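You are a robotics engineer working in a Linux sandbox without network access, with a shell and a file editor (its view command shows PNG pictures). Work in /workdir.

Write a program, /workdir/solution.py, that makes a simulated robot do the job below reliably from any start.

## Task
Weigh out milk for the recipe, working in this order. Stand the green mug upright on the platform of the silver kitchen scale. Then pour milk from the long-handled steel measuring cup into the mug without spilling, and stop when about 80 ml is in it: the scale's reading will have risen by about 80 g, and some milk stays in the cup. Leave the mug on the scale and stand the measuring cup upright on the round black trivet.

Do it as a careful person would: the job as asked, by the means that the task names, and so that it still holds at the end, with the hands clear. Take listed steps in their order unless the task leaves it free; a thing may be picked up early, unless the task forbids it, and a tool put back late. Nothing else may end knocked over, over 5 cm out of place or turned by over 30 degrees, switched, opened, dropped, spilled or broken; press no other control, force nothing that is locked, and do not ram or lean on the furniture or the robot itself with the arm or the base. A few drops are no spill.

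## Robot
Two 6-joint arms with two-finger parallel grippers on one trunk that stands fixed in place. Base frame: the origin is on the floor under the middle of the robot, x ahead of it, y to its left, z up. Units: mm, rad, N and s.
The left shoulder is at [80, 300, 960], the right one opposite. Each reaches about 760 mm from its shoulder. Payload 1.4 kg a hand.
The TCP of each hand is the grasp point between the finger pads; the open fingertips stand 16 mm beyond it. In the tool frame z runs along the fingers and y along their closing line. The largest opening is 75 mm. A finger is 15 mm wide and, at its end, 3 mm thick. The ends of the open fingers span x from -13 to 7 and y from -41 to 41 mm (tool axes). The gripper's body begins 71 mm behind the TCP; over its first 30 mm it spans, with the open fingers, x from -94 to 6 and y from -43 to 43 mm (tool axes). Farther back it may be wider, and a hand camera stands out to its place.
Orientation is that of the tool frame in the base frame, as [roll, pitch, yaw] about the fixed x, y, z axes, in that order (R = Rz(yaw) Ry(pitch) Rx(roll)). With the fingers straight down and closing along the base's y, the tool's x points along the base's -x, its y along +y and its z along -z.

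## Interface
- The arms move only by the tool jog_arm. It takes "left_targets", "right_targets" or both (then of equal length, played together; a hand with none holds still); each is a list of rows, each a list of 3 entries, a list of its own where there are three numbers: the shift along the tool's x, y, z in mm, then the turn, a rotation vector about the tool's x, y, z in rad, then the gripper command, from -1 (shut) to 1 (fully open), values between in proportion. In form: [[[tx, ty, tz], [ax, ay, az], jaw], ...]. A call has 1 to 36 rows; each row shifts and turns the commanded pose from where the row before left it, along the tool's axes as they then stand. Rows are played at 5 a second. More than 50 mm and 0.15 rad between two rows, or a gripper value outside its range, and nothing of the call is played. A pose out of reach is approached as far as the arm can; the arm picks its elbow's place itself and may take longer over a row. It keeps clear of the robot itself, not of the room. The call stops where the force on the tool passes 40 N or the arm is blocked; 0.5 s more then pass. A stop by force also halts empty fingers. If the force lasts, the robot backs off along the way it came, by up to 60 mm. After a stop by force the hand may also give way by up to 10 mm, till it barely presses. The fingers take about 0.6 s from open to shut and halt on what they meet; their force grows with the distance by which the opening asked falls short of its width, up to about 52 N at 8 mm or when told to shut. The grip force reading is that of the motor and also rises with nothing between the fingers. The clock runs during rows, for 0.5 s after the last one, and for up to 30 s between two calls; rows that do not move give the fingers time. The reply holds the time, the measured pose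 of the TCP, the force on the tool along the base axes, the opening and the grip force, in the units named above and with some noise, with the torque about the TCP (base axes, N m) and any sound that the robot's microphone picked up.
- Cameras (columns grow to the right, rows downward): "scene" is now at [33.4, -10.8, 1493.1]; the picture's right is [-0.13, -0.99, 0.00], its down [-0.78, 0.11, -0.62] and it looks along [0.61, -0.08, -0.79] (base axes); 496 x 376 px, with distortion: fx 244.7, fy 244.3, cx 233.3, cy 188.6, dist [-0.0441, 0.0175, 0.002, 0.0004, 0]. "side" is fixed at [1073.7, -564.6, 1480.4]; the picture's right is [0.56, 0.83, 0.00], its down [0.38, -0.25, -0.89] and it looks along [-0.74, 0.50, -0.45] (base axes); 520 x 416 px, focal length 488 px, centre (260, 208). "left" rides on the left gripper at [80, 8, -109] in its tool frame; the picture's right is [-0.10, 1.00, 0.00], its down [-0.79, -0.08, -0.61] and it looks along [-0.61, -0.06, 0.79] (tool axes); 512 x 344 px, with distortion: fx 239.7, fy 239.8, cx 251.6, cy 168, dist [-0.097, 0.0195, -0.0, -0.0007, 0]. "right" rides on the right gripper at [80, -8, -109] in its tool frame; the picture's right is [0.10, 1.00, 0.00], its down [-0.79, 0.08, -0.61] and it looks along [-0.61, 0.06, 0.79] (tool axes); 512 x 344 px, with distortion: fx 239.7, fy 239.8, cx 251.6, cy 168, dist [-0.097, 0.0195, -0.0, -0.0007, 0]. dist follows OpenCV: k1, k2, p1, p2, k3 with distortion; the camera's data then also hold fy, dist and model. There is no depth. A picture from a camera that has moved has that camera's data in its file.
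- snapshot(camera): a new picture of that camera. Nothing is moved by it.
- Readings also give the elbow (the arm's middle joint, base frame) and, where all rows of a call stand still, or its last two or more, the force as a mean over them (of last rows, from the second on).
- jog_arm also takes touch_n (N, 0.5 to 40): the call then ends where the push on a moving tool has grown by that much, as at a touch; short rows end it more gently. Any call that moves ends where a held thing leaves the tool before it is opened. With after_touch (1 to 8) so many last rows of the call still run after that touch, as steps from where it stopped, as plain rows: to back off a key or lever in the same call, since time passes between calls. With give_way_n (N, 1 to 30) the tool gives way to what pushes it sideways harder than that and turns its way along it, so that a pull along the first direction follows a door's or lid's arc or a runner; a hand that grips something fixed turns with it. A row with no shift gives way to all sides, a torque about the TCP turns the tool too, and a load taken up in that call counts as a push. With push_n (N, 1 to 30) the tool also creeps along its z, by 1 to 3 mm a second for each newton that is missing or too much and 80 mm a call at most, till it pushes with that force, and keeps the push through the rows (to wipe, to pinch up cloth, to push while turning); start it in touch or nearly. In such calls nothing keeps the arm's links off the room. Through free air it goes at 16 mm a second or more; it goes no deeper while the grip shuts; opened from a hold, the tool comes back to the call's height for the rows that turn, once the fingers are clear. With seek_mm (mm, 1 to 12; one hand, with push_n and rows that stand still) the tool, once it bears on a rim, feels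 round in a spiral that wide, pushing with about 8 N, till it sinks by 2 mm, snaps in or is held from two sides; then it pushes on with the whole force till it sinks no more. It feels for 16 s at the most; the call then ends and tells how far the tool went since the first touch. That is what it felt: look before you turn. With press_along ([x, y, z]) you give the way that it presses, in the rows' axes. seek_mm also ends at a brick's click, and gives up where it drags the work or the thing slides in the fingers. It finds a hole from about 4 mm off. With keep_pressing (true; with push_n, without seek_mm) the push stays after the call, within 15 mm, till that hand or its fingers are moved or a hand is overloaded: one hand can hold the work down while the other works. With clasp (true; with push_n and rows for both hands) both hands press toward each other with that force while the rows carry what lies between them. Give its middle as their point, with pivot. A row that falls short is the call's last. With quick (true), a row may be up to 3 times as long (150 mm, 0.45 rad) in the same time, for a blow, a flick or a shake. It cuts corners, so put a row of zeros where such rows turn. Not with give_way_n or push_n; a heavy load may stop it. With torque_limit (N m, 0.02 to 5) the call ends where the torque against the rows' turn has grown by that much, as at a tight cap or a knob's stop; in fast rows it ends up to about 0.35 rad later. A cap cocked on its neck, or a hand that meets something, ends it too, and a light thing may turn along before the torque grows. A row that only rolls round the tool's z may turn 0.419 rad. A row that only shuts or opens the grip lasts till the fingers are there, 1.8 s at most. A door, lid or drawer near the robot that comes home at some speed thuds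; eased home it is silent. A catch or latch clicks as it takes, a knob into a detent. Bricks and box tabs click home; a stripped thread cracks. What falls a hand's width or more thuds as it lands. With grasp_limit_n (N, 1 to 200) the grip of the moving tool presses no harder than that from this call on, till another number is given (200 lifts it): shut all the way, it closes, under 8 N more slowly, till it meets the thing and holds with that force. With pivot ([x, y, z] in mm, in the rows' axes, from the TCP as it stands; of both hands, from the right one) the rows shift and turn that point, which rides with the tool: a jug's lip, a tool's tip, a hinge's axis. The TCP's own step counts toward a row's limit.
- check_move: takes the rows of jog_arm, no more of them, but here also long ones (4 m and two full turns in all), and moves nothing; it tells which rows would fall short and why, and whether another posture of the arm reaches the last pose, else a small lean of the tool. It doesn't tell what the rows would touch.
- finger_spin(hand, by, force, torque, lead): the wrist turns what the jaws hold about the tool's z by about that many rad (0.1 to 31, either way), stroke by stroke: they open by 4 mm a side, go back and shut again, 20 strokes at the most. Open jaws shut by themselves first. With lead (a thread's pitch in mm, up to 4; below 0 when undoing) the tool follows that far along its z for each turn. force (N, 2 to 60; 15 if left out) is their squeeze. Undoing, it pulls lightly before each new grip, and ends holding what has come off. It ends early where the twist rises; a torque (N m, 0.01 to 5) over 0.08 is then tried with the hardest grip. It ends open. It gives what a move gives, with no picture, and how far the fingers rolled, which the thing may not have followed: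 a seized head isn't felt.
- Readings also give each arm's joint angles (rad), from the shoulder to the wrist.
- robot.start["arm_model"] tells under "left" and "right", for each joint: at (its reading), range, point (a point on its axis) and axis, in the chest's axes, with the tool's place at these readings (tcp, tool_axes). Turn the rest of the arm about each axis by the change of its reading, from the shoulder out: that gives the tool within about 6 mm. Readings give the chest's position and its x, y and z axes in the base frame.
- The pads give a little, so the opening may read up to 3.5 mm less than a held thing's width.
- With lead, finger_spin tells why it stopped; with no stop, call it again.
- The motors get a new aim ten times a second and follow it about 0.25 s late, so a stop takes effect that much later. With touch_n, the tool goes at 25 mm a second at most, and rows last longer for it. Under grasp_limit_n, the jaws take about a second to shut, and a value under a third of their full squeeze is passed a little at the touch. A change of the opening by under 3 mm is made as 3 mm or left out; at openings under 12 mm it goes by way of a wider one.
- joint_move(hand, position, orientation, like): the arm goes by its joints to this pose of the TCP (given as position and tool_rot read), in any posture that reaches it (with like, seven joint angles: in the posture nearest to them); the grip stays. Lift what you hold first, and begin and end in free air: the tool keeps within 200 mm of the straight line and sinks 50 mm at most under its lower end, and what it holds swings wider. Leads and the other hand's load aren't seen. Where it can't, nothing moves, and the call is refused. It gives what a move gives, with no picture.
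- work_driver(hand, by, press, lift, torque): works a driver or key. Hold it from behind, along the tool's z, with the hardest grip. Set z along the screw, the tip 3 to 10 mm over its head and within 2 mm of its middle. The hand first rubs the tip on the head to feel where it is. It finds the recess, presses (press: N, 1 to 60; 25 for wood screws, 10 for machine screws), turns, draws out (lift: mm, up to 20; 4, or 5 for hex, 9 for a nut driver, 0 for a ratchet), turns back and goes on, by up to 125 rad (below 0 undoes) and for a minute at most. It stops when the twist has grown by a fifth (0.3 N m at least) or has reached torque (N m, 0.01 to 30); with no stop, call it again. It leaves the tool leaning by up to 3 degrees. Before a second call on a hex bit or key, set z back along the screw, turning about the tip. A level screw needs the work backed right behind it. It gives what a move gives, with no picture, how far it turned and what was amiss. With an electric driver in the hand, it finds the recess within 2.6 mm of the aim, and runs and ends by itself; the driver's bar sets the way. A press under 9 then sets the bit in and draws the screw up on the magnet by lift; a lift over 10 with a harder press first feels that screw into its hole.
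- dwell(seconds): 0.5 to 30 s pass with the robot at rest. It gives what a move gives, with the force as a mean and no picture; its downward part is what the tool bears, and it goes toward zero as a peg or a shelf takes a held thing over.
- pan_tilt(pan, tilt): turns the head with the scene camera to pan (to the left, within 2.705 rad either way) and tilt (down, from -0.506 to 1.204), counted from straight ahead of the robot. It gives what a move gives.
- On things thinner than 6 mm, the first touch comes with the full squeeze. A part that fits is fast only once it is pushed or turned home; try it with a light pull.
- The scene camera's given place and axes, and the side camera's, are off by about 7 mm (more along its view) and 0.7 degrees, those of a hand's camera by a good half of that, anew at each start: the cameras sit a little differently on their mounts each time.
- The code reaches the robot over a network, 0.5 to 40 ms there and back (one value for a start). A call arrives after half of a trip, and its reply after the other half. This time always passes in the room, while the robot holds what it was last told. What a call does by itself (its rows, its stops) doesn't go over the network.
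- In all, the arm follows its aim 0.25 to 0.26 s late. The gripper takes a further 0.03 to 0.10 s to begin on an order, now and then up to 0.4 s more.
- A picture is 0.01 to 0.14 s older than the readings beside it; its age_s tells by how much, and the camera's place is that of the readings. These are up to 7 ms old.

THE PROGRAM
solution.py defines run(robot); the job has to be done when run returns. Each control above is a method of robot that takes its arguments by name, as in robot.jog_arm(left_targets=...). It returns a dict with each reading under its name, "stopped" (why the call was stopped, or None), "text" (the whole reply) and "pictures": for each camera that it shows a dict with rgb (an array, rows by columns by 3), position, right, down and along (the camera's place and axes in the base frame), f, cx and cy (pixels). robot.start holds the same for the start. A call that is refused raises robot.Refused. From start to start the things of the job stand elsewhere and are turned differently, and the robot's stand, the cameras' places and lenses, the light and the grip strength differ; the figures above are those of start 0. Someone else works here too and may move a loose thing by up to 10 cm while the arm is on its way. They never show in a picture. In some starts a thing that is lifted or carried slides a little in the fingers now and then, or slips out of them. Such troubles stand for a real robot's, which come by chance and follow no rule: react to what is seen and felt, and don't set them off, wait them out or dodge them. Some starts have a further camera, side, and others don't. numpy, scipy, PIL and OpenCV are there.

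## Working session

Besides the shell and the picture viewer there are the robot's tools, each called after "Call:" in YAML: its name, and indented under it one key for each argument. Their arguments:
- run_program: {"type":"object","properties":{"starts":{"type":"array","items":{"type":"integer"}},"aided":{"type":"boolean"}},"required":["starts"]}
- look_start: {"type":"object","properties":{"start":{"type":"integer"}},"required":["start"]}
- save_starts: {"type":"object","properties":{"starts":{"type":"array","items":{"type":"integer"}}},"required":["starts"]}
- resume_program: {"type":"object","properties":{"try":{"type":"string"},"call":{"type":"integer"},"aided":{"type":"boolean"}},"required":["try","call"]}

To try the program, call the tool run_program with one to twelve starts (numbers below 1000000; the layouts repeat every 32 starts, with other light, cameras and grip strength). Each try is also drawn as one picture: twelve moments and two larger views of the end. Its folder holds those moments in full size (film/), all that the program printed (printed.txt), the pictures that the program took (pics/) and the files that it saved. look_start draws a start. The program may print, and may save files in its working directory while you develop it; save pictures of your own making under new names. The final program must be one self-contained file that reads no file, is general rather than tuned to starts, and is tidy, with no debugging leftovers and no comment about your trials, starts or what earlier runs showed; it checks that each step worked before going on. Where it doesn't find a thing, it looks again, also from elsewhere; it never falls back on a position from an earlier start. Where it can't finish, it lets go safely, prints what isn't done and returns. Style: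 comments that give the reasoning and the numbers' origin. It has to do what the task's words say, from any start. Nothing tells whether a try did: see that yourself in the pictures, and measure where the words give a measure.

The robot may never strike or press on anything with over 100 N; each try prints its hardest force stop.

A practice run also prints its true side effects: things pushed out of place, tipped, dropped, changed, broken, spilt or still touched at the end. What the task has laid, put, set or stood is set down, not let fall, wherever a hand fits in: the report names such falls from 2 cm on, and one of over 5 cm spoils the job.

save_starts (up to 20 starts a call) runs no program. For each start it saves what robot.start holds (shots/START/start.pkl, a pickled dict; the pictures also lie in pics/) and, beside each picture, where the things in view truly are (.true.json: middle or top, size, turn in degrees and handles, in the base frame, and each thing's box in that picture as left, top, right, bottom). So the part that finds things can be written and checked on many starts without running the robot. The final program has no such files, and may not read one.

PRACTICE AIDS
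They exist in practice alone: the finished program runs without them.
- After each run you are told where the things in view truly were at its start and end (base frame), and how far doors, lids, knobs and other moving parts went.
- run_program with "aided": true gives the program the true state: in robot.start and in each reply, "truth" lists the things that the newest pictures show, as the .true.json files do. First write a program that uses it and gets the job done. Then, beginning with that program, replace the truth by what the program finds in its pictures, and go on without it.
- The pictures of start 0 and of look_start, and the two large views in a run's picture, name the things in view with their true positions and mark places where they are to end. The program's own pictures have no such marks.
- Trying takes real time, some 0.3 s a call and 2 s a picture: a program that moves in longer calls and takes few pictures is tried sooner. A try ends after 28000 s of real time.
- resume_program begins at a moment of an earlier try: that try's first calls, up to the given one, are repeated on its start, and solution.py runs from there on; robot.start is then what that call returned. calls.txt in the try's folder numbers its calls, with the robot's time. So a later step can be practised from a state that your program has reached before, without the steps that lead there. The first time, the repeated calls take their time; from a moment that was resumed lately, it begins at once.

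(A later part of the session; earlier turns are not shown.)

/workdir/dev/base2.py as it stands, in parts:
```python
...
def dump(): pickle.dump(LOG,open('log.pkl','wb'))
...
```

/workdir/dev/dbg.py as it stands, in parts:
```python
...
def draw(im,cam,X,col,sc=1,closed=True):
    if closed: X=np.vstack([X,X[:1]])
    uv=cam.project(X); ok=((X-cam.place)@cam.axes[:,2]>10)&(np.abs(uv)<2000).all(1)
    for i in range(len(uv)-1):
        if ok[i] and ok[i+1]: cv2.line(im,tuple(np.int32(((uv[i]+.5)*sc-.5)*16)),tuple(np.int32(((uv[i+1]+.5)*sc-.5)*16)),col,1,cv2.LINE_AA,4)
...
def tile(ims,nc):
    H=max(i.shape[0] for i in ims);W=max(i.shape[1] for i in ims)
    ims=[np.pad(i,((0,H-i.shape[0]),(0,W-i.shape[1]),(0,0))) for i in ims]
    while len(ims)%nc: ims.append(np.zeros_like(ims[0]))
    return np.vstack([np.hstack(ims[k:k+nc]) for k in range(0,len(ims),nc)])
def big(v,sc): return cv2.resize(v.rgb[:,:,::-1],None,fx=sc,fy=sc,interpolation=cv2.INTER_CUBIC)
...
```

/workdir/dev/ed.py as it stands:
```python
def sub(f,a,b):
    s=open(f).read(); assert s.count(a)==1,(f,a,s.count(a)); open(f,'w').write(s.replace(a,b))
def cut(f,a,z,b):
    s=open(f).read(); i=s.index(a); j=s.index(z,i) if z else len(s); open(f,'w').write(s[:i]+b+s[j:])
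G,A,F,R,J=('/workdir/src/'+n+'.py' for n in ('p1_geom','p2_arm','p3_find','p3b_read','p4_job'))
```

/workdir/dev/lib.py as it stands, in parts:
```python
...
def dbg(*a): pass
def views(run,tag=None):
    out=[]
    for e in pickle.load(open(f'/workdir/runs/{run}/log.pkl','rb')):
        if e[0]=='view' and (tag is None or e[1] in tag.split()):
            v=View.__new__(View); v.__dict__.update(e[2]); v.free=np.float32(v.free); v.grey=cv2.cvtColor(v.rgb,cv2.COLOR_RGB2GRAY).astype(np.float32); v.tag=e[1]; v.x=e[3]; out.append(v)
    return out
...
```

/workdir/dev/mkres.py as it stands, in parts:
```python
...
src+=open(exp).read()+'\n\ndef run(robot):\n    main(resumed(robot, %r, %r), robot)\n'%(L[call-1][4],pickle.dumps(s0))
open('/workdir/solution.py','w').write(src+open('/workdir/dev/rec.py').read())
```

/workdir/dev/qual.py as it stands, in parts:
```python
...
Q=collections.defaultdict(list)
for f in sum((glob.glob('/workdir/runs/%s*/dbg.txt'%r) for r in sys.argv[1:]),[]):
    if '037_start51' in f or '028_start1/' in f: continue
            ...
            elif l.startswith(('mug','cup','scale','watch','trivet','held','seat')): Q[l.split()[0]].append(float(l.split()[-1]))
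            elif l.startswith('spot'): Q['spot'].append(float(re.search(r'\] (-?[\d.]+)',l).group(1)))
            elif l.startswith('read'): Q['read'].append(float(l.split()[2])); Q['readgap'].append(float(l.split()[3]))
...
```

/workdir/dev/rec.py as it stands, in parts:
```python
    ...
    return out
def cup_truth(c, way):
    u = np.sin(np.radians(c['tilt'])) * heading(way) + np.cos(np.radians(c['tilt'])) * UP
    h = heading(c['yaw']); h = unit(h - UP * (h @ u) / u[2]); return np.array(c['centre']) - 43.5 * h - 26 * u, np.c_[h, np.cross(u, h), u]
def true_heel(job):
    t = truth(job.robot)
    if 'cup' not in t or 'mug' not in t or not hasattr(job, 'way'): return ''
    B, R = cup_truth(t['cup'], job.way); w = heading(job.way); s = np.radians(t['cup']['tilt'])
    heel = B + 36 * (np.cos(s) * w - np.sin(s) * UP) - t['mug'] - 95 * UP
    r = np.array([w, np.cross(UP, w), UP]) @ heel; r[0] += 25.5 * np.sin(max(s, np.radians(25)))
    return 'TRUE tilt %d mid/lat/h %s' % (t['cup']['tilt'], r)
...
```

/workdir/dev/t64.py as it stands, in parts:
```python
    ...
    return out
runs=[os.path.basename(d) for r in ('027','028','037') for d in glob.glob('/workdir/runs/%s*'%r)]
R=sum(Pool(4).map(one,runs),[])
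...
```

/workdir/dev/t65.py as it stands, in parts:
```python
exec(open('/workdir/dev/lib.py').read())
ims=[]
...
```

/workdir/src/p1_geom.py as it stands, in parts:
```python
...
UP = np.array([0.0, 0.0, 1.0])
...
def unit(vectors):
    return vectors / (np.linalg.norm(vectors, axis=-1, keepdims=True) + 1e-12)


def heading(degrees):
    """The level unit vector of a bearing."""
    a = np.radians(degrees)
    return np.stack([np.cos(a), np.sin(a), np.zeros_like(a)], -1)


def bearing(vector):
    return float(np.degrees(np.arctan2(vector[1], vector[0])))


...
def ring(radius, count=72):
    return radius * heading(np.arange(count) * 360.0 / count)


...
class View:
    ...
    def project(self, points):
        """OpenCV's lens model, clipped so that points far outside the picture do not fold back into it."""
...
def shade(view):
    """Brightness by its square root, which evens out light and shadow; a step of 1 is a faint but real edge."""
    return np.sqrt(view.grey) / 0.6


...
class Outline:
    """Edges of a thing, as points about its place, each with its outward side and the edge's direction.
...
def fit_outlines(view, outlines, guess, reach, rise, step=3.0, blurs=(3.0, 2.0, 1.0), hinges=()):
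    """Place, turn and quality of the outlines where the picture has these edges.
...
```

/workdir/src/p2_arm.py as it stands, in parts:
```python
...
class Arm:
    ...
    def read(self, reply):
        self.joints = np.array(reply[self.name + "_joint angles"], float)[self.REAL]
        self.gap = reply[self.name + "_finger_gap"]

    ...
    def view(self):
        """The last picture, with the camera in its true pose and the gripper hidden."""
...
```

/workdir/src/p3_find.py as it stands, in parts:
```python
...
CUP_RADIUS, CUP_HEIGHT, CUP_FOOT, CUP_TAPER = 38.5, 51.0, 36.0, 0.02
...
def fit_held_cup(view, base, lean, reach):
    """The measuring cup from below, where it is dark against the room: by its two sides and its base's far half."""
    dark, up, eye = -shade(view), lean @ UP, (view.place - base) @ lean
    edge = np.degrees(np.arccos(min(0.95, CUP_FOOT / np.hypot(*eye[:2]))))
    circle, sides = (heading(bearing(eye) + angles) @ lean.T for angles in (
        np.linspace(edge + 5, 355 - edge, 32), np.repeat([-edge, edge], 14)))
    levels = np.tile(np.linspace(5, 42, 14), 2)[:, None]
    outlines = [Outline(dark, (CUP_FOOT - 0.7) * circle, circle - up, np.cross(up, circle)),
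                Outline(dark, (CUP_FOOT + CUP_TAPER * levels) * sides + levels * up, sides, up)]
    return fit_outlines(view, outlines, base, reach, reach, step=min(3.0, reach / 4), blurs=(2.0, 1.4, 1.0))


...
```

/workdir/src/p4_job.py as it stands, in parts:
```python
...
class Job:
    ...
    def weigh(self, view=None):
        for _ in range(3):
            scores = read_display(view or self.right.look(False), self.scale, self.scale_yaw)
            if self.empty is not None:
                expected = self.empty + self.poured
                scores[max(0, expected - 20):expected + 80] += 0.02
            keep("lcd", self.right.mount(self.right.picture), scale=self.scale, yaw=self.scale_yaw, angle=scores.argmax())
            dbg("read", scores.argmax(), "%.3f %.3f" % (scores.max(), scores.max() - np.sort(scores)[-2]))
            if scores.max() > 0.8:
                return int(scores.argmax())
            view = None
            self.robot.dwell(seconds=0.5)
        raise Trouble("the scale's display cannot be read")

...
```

View /workdir/dev/a.png

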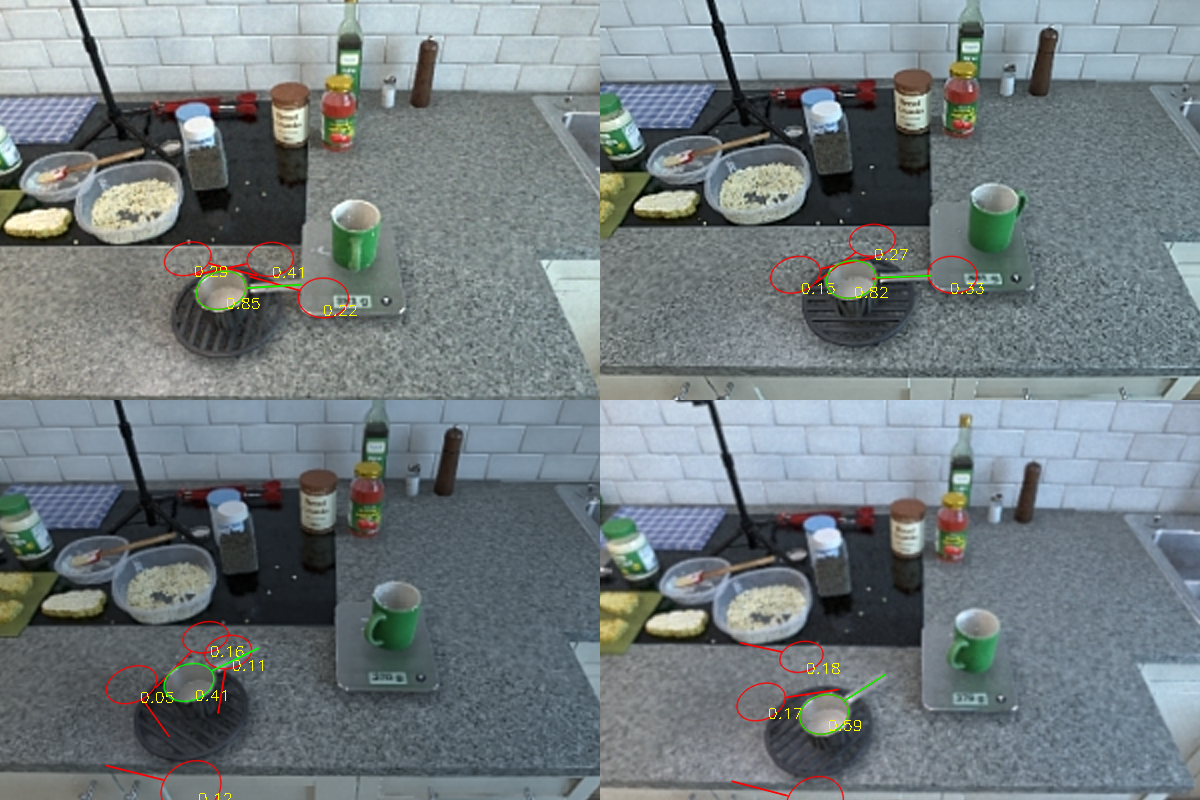

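```bash
cd /workdir && cat > dev/t66.py <<'EOF'
exec(open('/workdir/dev/lib.py').read())
import os,sys,re
R=[]
for d in sum((glob.glob('/workdir/runs/%s*'%r) for r in sys.argv[1:]),[]):
    ls=[l for l in open(d+'/dbg.txt') if l.startswith('spot')]
    R+=[(float(re.search(r'\] (-?[\d.]+)',l).group(1)),os.path.basename(d),i,len(ls)) for i,l in enumerate(ls)]
ims=[]; rng=np.random.default_rng(0)
for q,run,i,n in sorted(R)[:9]:
    v=views(run,'spot')[i]; b,L=v.x['found'],v.x['lean']; im=big(v,2)
    draw(im,v,b+ring(36)@L.T,(0,0,255),2); draw(im,v,b+(ring(37)+51*UP)@L.T,(0,255,255),2)
    c=np.int32(v.project(b+20*L[:,2])*2); x=np.clip(c[0]-190,0,im.shape[1]-380); y=np.clip(c[1]-140,0,im.shape[0]-280); im=im[y:y+280,x:x+380].copy()
    fs=[fit_held_cup(v,b+35*unit(rng.normal(size=3)*[1,1,1]),L,12) for k in range(8)]
    ray=unit(b-v.place); fs=[f[2] for f in fs if np.linalg.norm(np.cross(f[0]-b,ray))>10]
    cv2.putText(im,'%s %d/%d q%.2f false %.2f'%(run,i,n,q,max(fs)),(4,14),0,0.45,(0,255,255)); ims.append(im)
cv2.imwrite('/workdir/dev/a.png',tile(ims,3))
EOF
python3 dev/t66.py 027 028 037
```

```text
(no output)
```

View /workdir/dev/a.png

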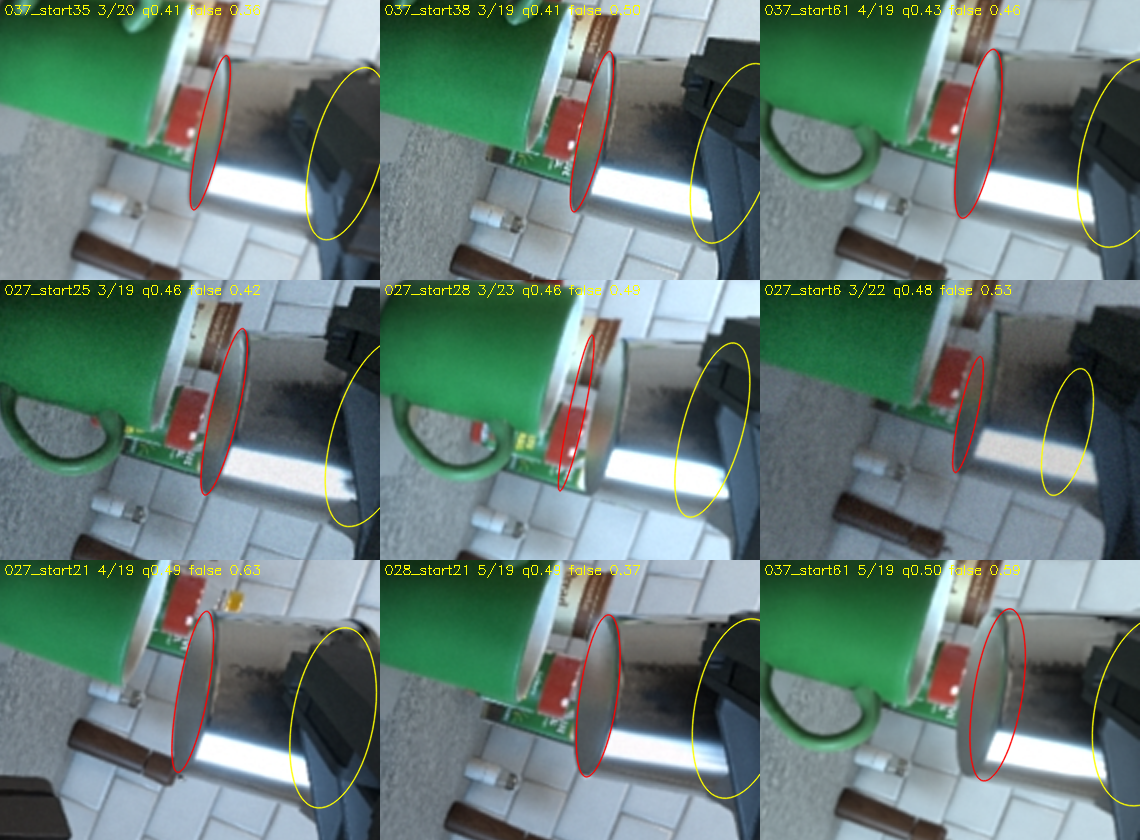

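```bash
cd /workdir && cat > dev/t67.py <<'EOF'
exec(open('/workdir/dev/lib.py').read())
src=open('/workdir/dev/rec.py').read(); exec(src[src.index('def cup_truth'):src.index('def true_heel')])
import os,sys,re
from multiprocessing import Pool
def variant(name):
    def f(view, base, lean, reach):
        dark, up, eye = -shade(view), lean @ UP, (view.place - base) @ lean
        edge = np.degrees(np.arccos(min(0.95, CUP_FOOT / np.hypot(*eye[:2]))))
        circle, sides, front = (heading(bearing(eye) + angles) @ lean.T for angles in (
            np.linspace(edge + 5, 355 - edge, 32), np.repeat([-edge, edge], 14), np.linspace(5-edge,edge-5,20)))
        levels = np.tile(np.linspace(5, 42, 14), 2)[:, None]
        O=[]
        def far(im,e): O.append(Outline(im, (CUP_FOOT - 0.7) * circle, circle - up, np.cross(up, circle),e))
        def side(im,e): O.append(Outline(im, (CUP_FOOT + CUP_TAPER * levels) * sides + levels * up, sides, up,e))
        def nearr(im,e,r=0.7,h=0): O.append(Outline(im, (CUP_FOOT - r) * front+h*up, up, np.cross(up, front),e))
        if name=='A': far(dark,False); side(dark,False)
        if name=='B': far(dark,True); side(dark,True)
        if name=='C': far(dark,True); side(dark,True); nearr(dark,True)
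        if name=='D': far(dark,True); side(dark,False); nearr(dark,True)
        if name=='E': far(dark,True); side(dark,False)
        if name=='F': far(dark,True); far(dark,False); side(dark,False); side(dark,True); nearr(dark,True)
        if name=='G': far(2*dark,True); side(2*dark,True); nearr(2*dark,True)
        return fit_outlines(view, O, base, reach, reach, step=min(3.0, reach / 4), blurs=(2.0, 1.4, 1.0))
    return f
N=sys.argv[1]
def one(run):
    out=[]; rng=np.random.default_rng(0)
    for i,v in enumerate(views(run,'spot')):
        t=v.x['truth']
        if 'cup' not in t or 'mug' not in t or (i>7 and i%4): continue
        B,R=cup_truth(t['cup'],v.x['way']); B=B-t['mug']+v.x['mug']; ray=unit(B-v.place); e1=unit(np.cross(ray,UP)); e2=np.cross(e1,ray)
        row=[]
        for n in N:
            b,_,q=variant(n)(v,v.x['expected'],v.x['lean'],v.x['reach']); d=b-B; row.append([d@e1,d@e2,d@ray,q])
        out.append((run,i,row))
    return out
runs=[os.path.basename(d) for r in ('027','028') for d in glob.glob('/workdir/runs/%s*'%r)]
R=sum(Pool(2).map(one,runs),[]); pickle.dump(R,open('/tmp/t67.pkl','wb'))
for ph,sel in (('first',lambda i:i==0),('side',lambda i:i==1),('disp',lambda i:2<=i<=7),('late',lambda i:i>7)):
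    X=np.array([r[2] for r in R if sel(r[1])]); print(ph,len(X))
    for k,n in enumerate(N):
        x=X[:,k]; m=np.median(x,0); e=np.hypot(*(x[:,:2]-m[:2]).T); print('  ',n,'med',m,'err50/90/max %.1f %.1f'%(np.median(e),np.quantile(e,.9)),np.sort(e)[-4:].round(1),'ray sd %.1f'%x[:,2].std(),'q',np.sort(x[:,3])[:3])
EOF
time python3 dev/t67.py ABCDEFG
```

```text
first 20
   A med [ 1.66  0.33 -0.71  0.89] err50/90/max 1.0 1.5 [1.4 1.5 1.7 2.1] ray sd 1.5 q [0.85 0.86 0.86]
   B med [ 1.51  0.39 -1.79  0.87] err50/90/max 1.0 1.6 [1.5 1.5 1.6 1.9] ray sd 1.7 q [0.83 0.83 0.84]
   C med [ 1.51  1.09 -6.08  0.75] err50/90/max 1.0 1.4 [1.3 1.4 1.8 2.1] ray sd 2.4 q [0.69 0.69 0.69]
   D med [ 1.56  1.07 -6.35  0.75] err50/90/max 1.0 1.5 [1.3 1.5 1.9 2.1] ray sd 2.5 q [0.69 0.69 0.7 ]
   E med [ 1.57  0.41 -2.06  0.87] err50/90/max 1.0 1.5 [1.4 1.5 1.5 2. ] ray sd 1.6 q [0.84 0.84 0.84]
   F med [ 1.51  0.61 -3.62  0.8 ] err50/90/max 1.0 1.6 [1.6 1.6 1.8 1.9] ray sd 2.1 q [0.75 0.76 0.77]
   G med [ 1.34  1.11 -4.58  0.85] err50/90/max 1.1 1.7 [1.6 1.7 1.9 1.9] ray sd 2.7 q [0.8  0.82 0.82]
side 20
   A med [-0.83  1.47 -5.62  0.73] err50/90/max 1.5 2.3 [ 2.2  2.3  2.6 11.5] ray sd 8.1 q [0.67 0.71 0.71]
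   B med [-0.16  1.61 -5.88  0.7 ] err50/90/max 1.0 2.3 [ 1.7  2.2  3.1 11.2] ray sd 6.9 q [0.64 0.65 0.67]
   C med [ 0.05  2.04 -6.59  0.66] err50/90/max 0.9 1.7 [ 1.3  1.7  2.1 10.6] ray sd 7.2 q [0.6  0.63 0.63]
   D med [ 0.15  2.06 -7.36  0.69] err50/90/max 0.8 1.8 [ 1.5  1.8  1.9 10.6] ray sd 7.1 q [0.62 0.65 0.66]
   E med [-0.68  1.68 -9.02  0.73] err50/90/max 1.2 2.2 [ 2.1  2.2  2.3 11.2] ray sd 8.5 q [0.69 0.7  0.7 ]
   F med [ 0.19  1.95 -7.76  0.69] err50/90/max 0.7 1.8 [ 1.5  1.8  1.9 10.5] ray sd 7.1 q [0.64 0.65 0.67]
   G med [ 0.37  2.32 -3.67  0.75] err50/90/max 0.9 3.9 [ 1.9  3.8  4.8 11.1] ray sd 8.8 q [0.64 0.68 0.69]
disp 120
   A med [ 1.44  0.15 -2.43  0.71] err50/90/max 1.0 2.0 [ 5.5 10.3 15.  15.4] ray sd 9.9 q [0.46 0.46 0.48]
   B med [ 1.08  0.1  -1.99  0.68] err50/90/max 0.9 1.9 [3.3 3.6 3.7 4.5] ray sd 5.8 q [0.49 0.52 0.52]
   C med [ 1.28  0.3  -2.75  0.61] err50/90/max 1.0 1.9 [3.4 3.8 4.2 5.9] ray sd 6.4 q [0.45 0.48 0.49]
   D med [ 1.4   0.29 -2.78  0.62] err50/90/max 0.9 1.8 [2.6 2.7 3.  3. ] ray sd 3.8 q [0.45 0.5  0.51]
   E med [ 1.07  0.08 -1.97  0.7 ] err50/90/max 0.8 1.9 [2.9 3.  3.1 4.5] ray sd 3.8 q [0.49 0.55 0.55]
   F med [ 1.39  0.26 -2.7   0.65] err50/90/max 0.9 1.7 [2.5 2.7 3.  3.2] ray sd 3.3 q [0.43 0.47 0.48]
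   G med [ 1.13  0.39 -1.58  0.75] err50/90/max 1.0 2.0 [2.8 2.8 2.9 4.2] ray sd 5.6 q [0.6  0.61 0.62]
late 69
   A med [1.68 0.73 1.55 0.75] err50/90/max 0.8 1.5 [1.7 1.7 1.8 1.9] ray sd 3.7 q [0.55 0.56 0.62]
   B med [1.4  0.77 1.38 0.72] err50/90/max 0.8 1.7 [1.7 1.8 2.1 2.1] ray sd 2.8 q [0.56 0.59 0.6 ]
   C med [1.38 0.84 0.1  0.65] err50/90/max 1.0 1.8 [2.  2.1 2.1 2.1] ray sd 3.6 q [0.52 0.53 0.53]
   D med [ 1.45  0.88 -0.22  0.65] err50/90/max 1.0 1.9 [2.  2.  2.2 2.3] ray sd 3.8 q [0.53 0.53 0.54]
   E med [1.5  0.77 1.2  0.73] err50/90/max 0.8 1.7 [1.8 1.8 1.8 2. ] ray sd 2.5 q [0.57 0.6  0.61]
   F med [1.52 0.78 1.3  0.68] err50/90/max 0.8 1.7 [1.9 1.9 2.  2.1] ray sd 3.1 q [0.53 0.54 0.54]
   G med [0.96 1.05 0.39 0.77] err50/90/max 0.9 2.1 [2.4 2.6 2.7 2.8] ray sd 4.2 q [0.66 0.67 0.68]
real	1m11.319s
user	2m8.861s
sys	0m1.710s
```

```bash
cd /workdir && sed -i 's/circle - up, np.cross(up, circle)),$/circle - up, np.cross(up, circle), either=True),/' src/p3_find.py && python3 - <<'EOF'
exec(open('/workdir/dev/ed.py').read())
sub(F,'''    """The measuring cup from below, where it is dark against the room: by its two sides and its base's far half."""
''','''    """The measuring cup from below, by its two sides and its base's far half.

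    The sides are dark against the tiles; the base may have anything on the counter behind it.
    """
''')
exec(open('/workdir/dev/lib.py').read())
R=pickle.load(open('/tmp/t67.pkl','rb'))
for r in R:
    if r[1]==1: print(r[0],np.round(r[2][4],1),end='; ')
bad=max((r for r in R if r[1]==1),key=lambda r:np.hypot(*r[2][4][:2]))[0]
v=views(bad,'spot')[1]; im=big(v,2); b,L=v.x['found'],v.x['lean']
draw(im,v,b+ring(36)@L.T,(0,0,255),2); draw(im,v,v.x['mug']+ring(39)+95*UP,(0,255,255),2); draw(im,v,v.x['mug']+ring(39),(0,255,255),2); cv2.imwrite('dev/a.png',im); print(bad)
import subprocess; print(subprocess.run('grep -E "^spot|^watch" runs/%s/dbg.txt | head -12'%bad,shell=True,capture_output=True,text=True).stdout)
EOF
```

```text
027_start24 [ 1.1  1.4 -6.8  0.8]; 027_start6 [10.4  0.4 17.3  0.7]; 027_start26 [ -1.6   2.4 -10.7   0.8]; 027_start22 [ -0.1   1.7 -11.1   0.7]; 027_start21 [ -1.1   1.6 -10.5   0.7]; 027_start27 [ 0.6  1.7 -9.2  0.7]; 027_start19 [ 0.4  1.8 -8.9  0.7]; 027_start15 [  1.5   1.8 -10.7   0.7]; 027_start28 [-0.8  1.5 -7.   0.7]; 027_start25 [-0.6  1.4 -7.1  0.8]; 027_start23 [-2.9  1.2  8.8  0.7]; 028_start31 [-1.1  2.2 -9.6  0.7]; 028_start29 [-1.   1.1 -2.1  0.7]; 028_start42 [ -0.2   1.7 -11.3   0.7]; 028_start5 [-2.8  2.1  8.5  0.7]; 028_start0 [-1.3  1.5 -9.9  0.7]; 028_start10 [ -1.2   3.3 -11.1   0.7]; 028_start21 [ 0.7  1.7 -8.   0.7]; 028_start2 [-2.4  1.2 10.   0.7]; 028_start20 [  0.6   2.2 -10.9   0.8]; 027_start6
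watch l [ 0.3 -5.   5.2] 0.69
watch r [-0.4  0.4  4.4] 0.77
spot [ 0.2 -8.4  6. ] 0.89 TRUE tilt 10 mid/lat/h [ 2.7 -3.9 56.9]
watch r [-6.2 11.1 16.7] 0.73
watch r [-11.1 -17.2  52. ] 0.70
spot [10.2 23.   5.7] 0.73 TRUE tilt 10 mid/lat/h [ 7.   2.9 25.9]
watch r [1.6 0.8 3. ] 0.77
spot [-1.9  2.4  1. ] 0.75 TRUE tilt 10 mid/lat/h [ 7.   2.9 25.9]
spot [90.3 -6.3 -2.1] 0.48 TRUE tilt 10 mid/lat/h [-0.2  3.6 18.9]
watch r [-0.5  9.3 17.3] 0.72
watch r [-13.1  22.7   3.3] 0.89
spot [-8.5 -5.4  1.4] 0.75 TRUE tilt 10 mid/lat/h [ 0.5 10.8 25.9]
```

View /workdir/dev/a.png

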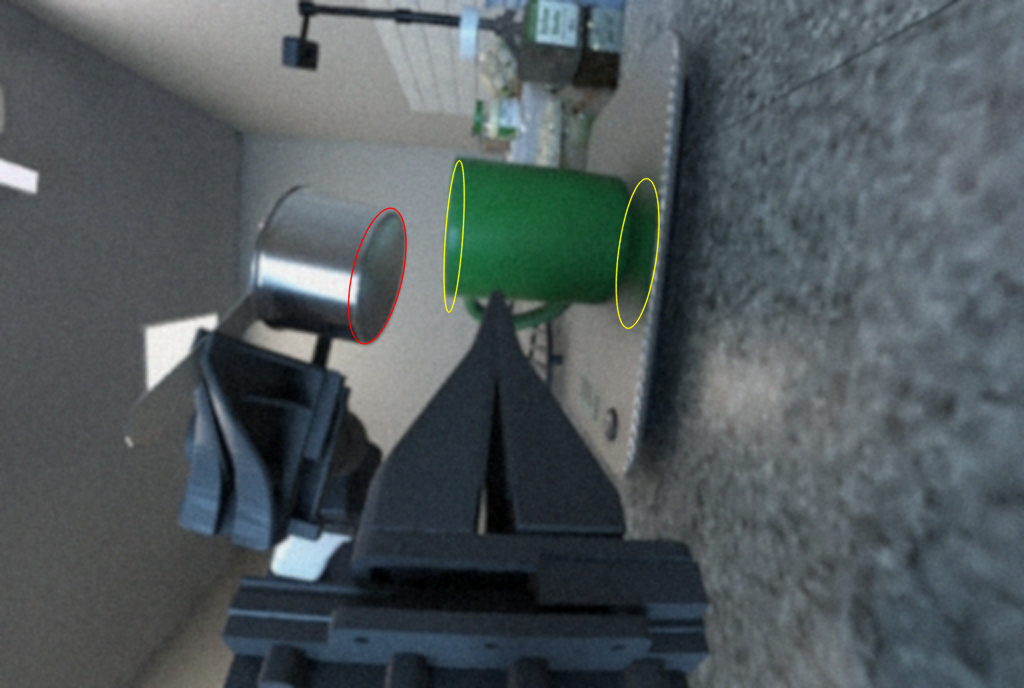

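```bash
cd /workdir && for d in runs/027* runs/028* runs/037*; do echo -n "$(basename $d) "; awk '/^spot/{n++} n==1 && (/^ sq/||/^watch/){print}' $d/dbg.txt | head -4 | sed 's/ sq r//; s/watch r/W/' | tr -s ' ' | tr '\n' '|'; echo; done
```

```text
027_start10 
027_start15  [0.5 0.2 1.1] 0.16 69|W [-5.8 6. 6.4] 0.74| [-0.2 0.6 0.2] 0.21 60|W [-7.6 10.1 0.7] 0.87|
027_start19  [0.5 0.1 0.9] 0.20 81|W [-4.1 9.3 7.2] 0.81| [-0.4 -0.1 0.4] 0.25 58|W [-4.3 14.3 3.5] 0.90|
027_start21  [ 0.3 -0.3 1.4] 0.23 73|W [ 0.1 -7.3 10.8] 0.77| [-0.1 0.6 -0.3] 0.37 66|W [ 0.4 -3.2 4.8] 0.93|
027_start22  [ 0.1 -0.5 -0.3] 0.25 52|W [ 1.3 -0.3 -4.2] 0.79| [ 0.7 0.4 -0.2] 0.57 44|W [3. 2.9 0.3] 0.91|
027_start23  [0.8 0.5 0.6] 0.17 79|W [ 2.8 -5.6 12. ] 0.84| [-0.6 0.5 0.3] 0.27 77|W [ 2.1 -0.5 1.4] 0.94|
027_start24  [ 1.1 -0.5 0.9] 0.14 97|W [-14.3 13.5 12.9] 0.74| [-0.6 0.4 0.2] 0.18 79|W [-15.1 14. 6.4] 0.85|
027_start25  [0.1 0.2 0.2] 0.21 82|W [-7.3 9.5 3.5] 0.84| [-0.1 0.2 0.2] 0.16 65|W [-9.3 13.4 0.8] 0.90|
027_start26  [-0.2 0.2 -0.3] 0.20 92|W [-10.6 9.9 0.8] 0.81| [ 0.1 -0.2 0.3] 0.21 77|W [-11.7 14.1 2.1] 0.87|
027_start27  [ 0.7 -0.8 0.2] 0.15 82|W [-3.2 4.1 12.4] 0.80| [-0.5 0.1 -0.1] 0.19 85|W [-2.2 9.1 7.6] 0.92|
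027_start28  [0.4 1.5 0.8] 0.31 73|W [-6.4 11.4 2.9] 0.74| [-0. -1. -0.1] 0.23 64|W [-3.6 11.5 8.4] 0.89|
027_start6  [ 0.2 -0.1 0.2] 0.28 45|W [-6.2 11.1 16.7] 0.73| [3.4 0.1 1. ] 0.34 49|W [-11.1 -17.2 52. ] 0.70|
028_start0  [-0.3 0.7 1. ] 0.20 82|W [-4.2 10.3 -8.6] 0.74| [ 0.3 -0.3 -0.1] 0.27 70|W [-2.8 11.2 -3.6] 0.79|
028_start1 
028_start10  [-0.2 0.6 0.5] 0.18 57|W [-9.5 9.1 -5.7] 0.76| [ 0.2 -0. 0. ] 0.39 40|W [-7.7 14.2 -4.5] 0.86|
028_start2  [0.3 0.2 0.1] 0.19 79|W [-5.6 5. 4.8] 0.78| [-0.2 -0.1 0.3] 0.23 72|W [-6.7 7.8 3.9] 0.88|
028_start20  [-0.1 -0.7 0. ] 0.20 83|W [-2.9 6.1 3.2] 0.77| [-0.1 0.1 0.6] 0.23 70|W [-6.7 11.8 1.8] 0.91|
028_start21  [ 0. -0.1 1.3] 0.17 79|W [-11.1 14.1 -2.2] 0.75| [-0.1 0. 0.3] 0.23 69|W [-14.3 15.2 -2. ] 0.89|
028_start29  [0.3 0.1 0.9] 0.19 81|W [-0.9 5.8 5.6] 0.82| [-0.3 0.2 0.3] 0.20 82|W [-1.9 9.5 0.9] 0.92|
028_start31  [ 0.4 -0.5 -0.2] 0.28 81|W [ 3.3 5.6 12.2] 0.73| [-0.5 0.3 1. ] 0.24 60|W [-0.9 11.9 4.6] 0.87|
028_start42  [ 0.8 -0. 0.5] 0.17 82|W [-0.5 9.7 19. ] 0.66| [-0.4 0.3 0.2] 0.26 84|W [ 0.8 11.1 14.4] 0.89|
028_start5  [0.2 0.2 0. ] 0.18 69|W [-1.2 2.2 5.9] 0.81| [-0.3 0.2 0.5] 0.26 63|W [-2.8 6.9 0.5] 0.89|
037_start35  [ 0.1 -0.2 0.8] 0.26 65|W [-2.3 6.7 3.5] 0.75| [-0. 0.5 0.1] 0.29 56|W [-2. 10.6 0.1] 0.89|
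037_start38  [0.6 0.3 0.3] 0.15 97|W [-4.3 -8.5 19.6] 0.59| [-0.3 -0.2 0.3] 0.16 81|W [-1.3 9.2 8.9] 0.91|
037_start42  [ 1. -0.1 0.3] 0.20 83|W [ 1.4 6.2 25.1] 0.69| [-1. 1.2 0.5] 0.30 74|W [-1.1 11.4 5.4] 0.90|
037_start43  [0.2 0.8 0.3] 0.16 80|W [-9.9 5.5 -3.5] 0.75| [ 0.4 -0.2 -0. ] 0.21 72|W [-6.8 6.2 2.5] 0.84|
037_start44  [ 0.2 -0. 0.8] 0.18 75|W [-0.7 7.4 4.2] 0.72| [-0. -0.1 0.1] 0.19 76|W [0.7 7.6 5.6] 0.82|
037_start46  [ 0.2 -0.3 -0.6] 0.20 78|W [0.6 2.3 3.2] 0.81| [-0.2 0.1 0.2] 0.22 72|W [-0.7 5.5 0.3] 0.90|
037_start51 
037_start53  [-0.3 0.8 -0.5] 0.22 87|W [-8.1 1.2 -7.7] 0.82| [ 0.2 0.3 -0.2] 0.34 70|W [ -8.1 5. -10.3] 0.90|
037_start61  [0.2 0.3 0.9] 0.19 74|W [-1.4 4.8 3.7] 0.82| [-0. -0.2 0.3] 0.21 73|W [ 0.7 10.9 3.9] 0.91|
037_start74  [ 0.7 -0.4 -0.2] 0.22 93|W [-0.2 4.7 17.3] 0.74| [-0.3 0.4 0.2] 0.16 80|W [ 0.5 9.1 10.7] 0.89|
```

```bash
cd /workdir && python3 - <<'EOF'
import glob,re,numpy as np,collections
Q=collections.defaultdict(list)
for f in sum((glob.glob('runs/%s*/dbg.txt'%r) for r in ('026','027','028','037','039','04')),[]):
    L=open(f).read().split('\n'); seen=collections.Counter(); k=collections.Counter()
    for i,l in enumerate(L):
        if l.startswith('TODO'): seen.clear(); k.clear()
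        if l.startswith(' sq') and '[' in l:
            a=l.split()[1]; w=np.array(re.search(r'\[(.*)\]',l).group(1).split(),float); sp=float(l.split(']')[1].split()[0])
            tag=L[i+1].split()[0]; k[tag,a]+=1
            if sp<0.573: Q[('first' if not seen[a] else '%s%s%d'%(tag,a if tag=='watch' else '',min(5,k[tag,a])))].append((round(float(np.linalg.norm(w)),1),f.split('/')[1][1:].replace('_start','/'))); seen[a]+=1
            else: Q['rejected'].append((sp,tag))
for k,v in sorted(Q.items()): v=sorted(v)[::-1]; print(k,len(v),v[:4],v[len(v)//2][0])
EOF
```

```text
cup1 31 [(1.0, '28/42'), (0.7, '37/74'), (0.7, '37/61'), (0.7, '37/44')] 0.6
cup2 31 [(0.5, '28/42'), (0.4, '37/53'), (0.4, '28/2'), (0.4, '27/24')] 0.2
cup3 31 [(0.5, '27/24'), (0.4, '37/74'), (0.4, '37/46'), (0.4, '28/31')] 0.2
first 139 [(8.1, '37/42'), (8.1, '28/42'), (7.8, '37/44'), (7.8, '27/10')] 3.2
mug1 60 [(3.7, '27/23'), (3.4, '37/44'), (2.4, '28/21'), (2.2, '28/21')] 0.5
mug2 50 [(1.8, '27/21'), (1.4, '27/6'), (1.3, '37/43'), (1.1, '28/1')] 0.5
mug3 42 [(1.5, '39/1'), (1.5, '37/74'), (1.2, '37/43'), (1.2, '28/10')] 0.4
mug4 3 [(0.7, '39/1'), (0.5, '40/51'), (0.2, '39/1')] 0.5
rejected 1 [(0.67, 'mug')] 0.67
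scale2 37 [(0.8, '27/6'), (0.6, '28/20'), (0.5, '37/53'), (0.5, '28/5')] 0.2
scale3 29 [(0.5, '28/5'), (0.4, '27/6'), (0.4, '27/27'), (0.3, '27/22')] 0.2
scale4 3 [(0.4, '27/6'), (0.3, '28/42'), (0.1, '27/28')] 0.3
sq1 29 [(1.6, '37/44'), (1.3, '27/28'), (1.2, '28/0'), (1.2, '27/27')] 0.9
trivet1 29 [(1.4, '37/53'), (1.1, '27/21'), (1.0, '28/10'), (1.0, '27/22')] 0.6
watchr1 29 [(0.6, '28/5'), (0.4, '27/26'), (0.3, '28/21'), (0.3, '28/10')] 0.1
watchr2 29 [(1.7, '27/28'), (1.5, '27/24'), (1.5, '27/21'), (1.3, '28/21')] 0.9
watchr3 29 [(3.5, '27/6'), (1.6, '37/42'), (1.2, '28/31'), (1.0, '27/28')] 0.5
watchr4 29 [(0.4, '27/6'), (0.3, '37/53'), (0.3, '28/5'), (0.2, '37/61')] 0.1
watchr5 9 [(2.9, '27/6'), (1.5, '27/28'), (1.3, '27/6'), (1.1, '28/42')] 0.5
```

```bash
cd /workdir && for r in 027_start23 037_start44 037_start42 028_start21; do echo == $r; grep -E "^ sq|^mug|^scale|TODO|TROU" runs/$r/dbg.txt | head -9 | cut -c1-60 | tr -s ' '| tr '\n' '|'; echo; done; cat runs/02[678]*/dbg.txt runs/037*/dbg.txt | grep "^ sq" | sed 's/[][]/ /g' | awk '{for(i=3;i<6;i++){a=$i<0?-$i:$i; if(a>5.2) printf "%s ",a}}'
```

```text
== 027_start23
TODO ['stand the mug ', 'pour the milk', 'stand the meas'] 6| sq r [-0.4 -4.4 -1.3] 0.14 167|scale r [ 5.2 -12.5 9.1] 0.80| sq r [0.5 0.2 0.3] 0.15 252|mug r [-7.8 7.5 0.3] lean 0 0.91| sq r [-0. 0.1 0.1] 0.15 253|mug r [-18.1 5.2 8.1] lean 20 0.21|TROUBLE the mug is not where it was 12|TODO ['stand the mug ', 'pour the milk', 'stand the meas'] 1|
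== 037_start44
TODO ['stand the mug ', 'pour the milk', 'stand the meas'] 8| sq r [-0.6 -7. 3.5] 0.24 158|scale r [17.5 4.3 23.8] 0.67| sq r [1.2 3.1 0.5] 0.12 260|mug r [-17.3 5.4 -17.3] lean 0 0.91| sq r [-0.8 -0.5 -0.3] 0.20 333|mug r [5.6 0.7 0.9] lean 0 0.79| sq r [-0. 0.3 -0.1] 0.20 321|mug r [-1.3 -1.5 -0.2] lean 0 0.67|
== 037_start42
TODO ['stand the mug ', 'pour the milk', 'stand the meas'] 8| sq r [ 0.1 -3.2 -0.4] 0.20 160|scale r [25.3 -6. 0.1] 0.79| sq r [ 0.3 -0.3 -0.3] 0.13 260|mug r [-0.9 -1.2 3.4] lean 0 0.94| sq r [-0.1 -0.3 -0. ] 0.17 201|mug r [3. 2.5 1.3] lean 0 0.93| sq r [-0.2 -0.5 -0.3] 0.24 227|mug r [0.4 0. 3.9] lean 0 0.88|
== 028_start21
TODO ['stand the mug ', 'pour the milk', 'stand the meas'] 6| sq r [ 0.4 2.9 -0.8] 0.20 117|scale r [-13.2 -1.7 -7.2] 0.86| sq r [ 0.5 -0.6 0.3] 0.15 224|mug r [-3.1 5.4 6.5] lean 0 0.89| sq r [-0.1 0.3 -0.2] 0.11 202|mug r [-3.8 1.5 1. ] lean 0 0.87| sq r [-0. 0. 0.1] 0.11 193|mug r [-1.3 -1.4 -0.6] lean 0 0.86|
7.5 7.5 7.4 7.3 7.4 7.5 7.4 7.4 5.5 7.4 7.6 7.6 7 5.5 7.2 
```

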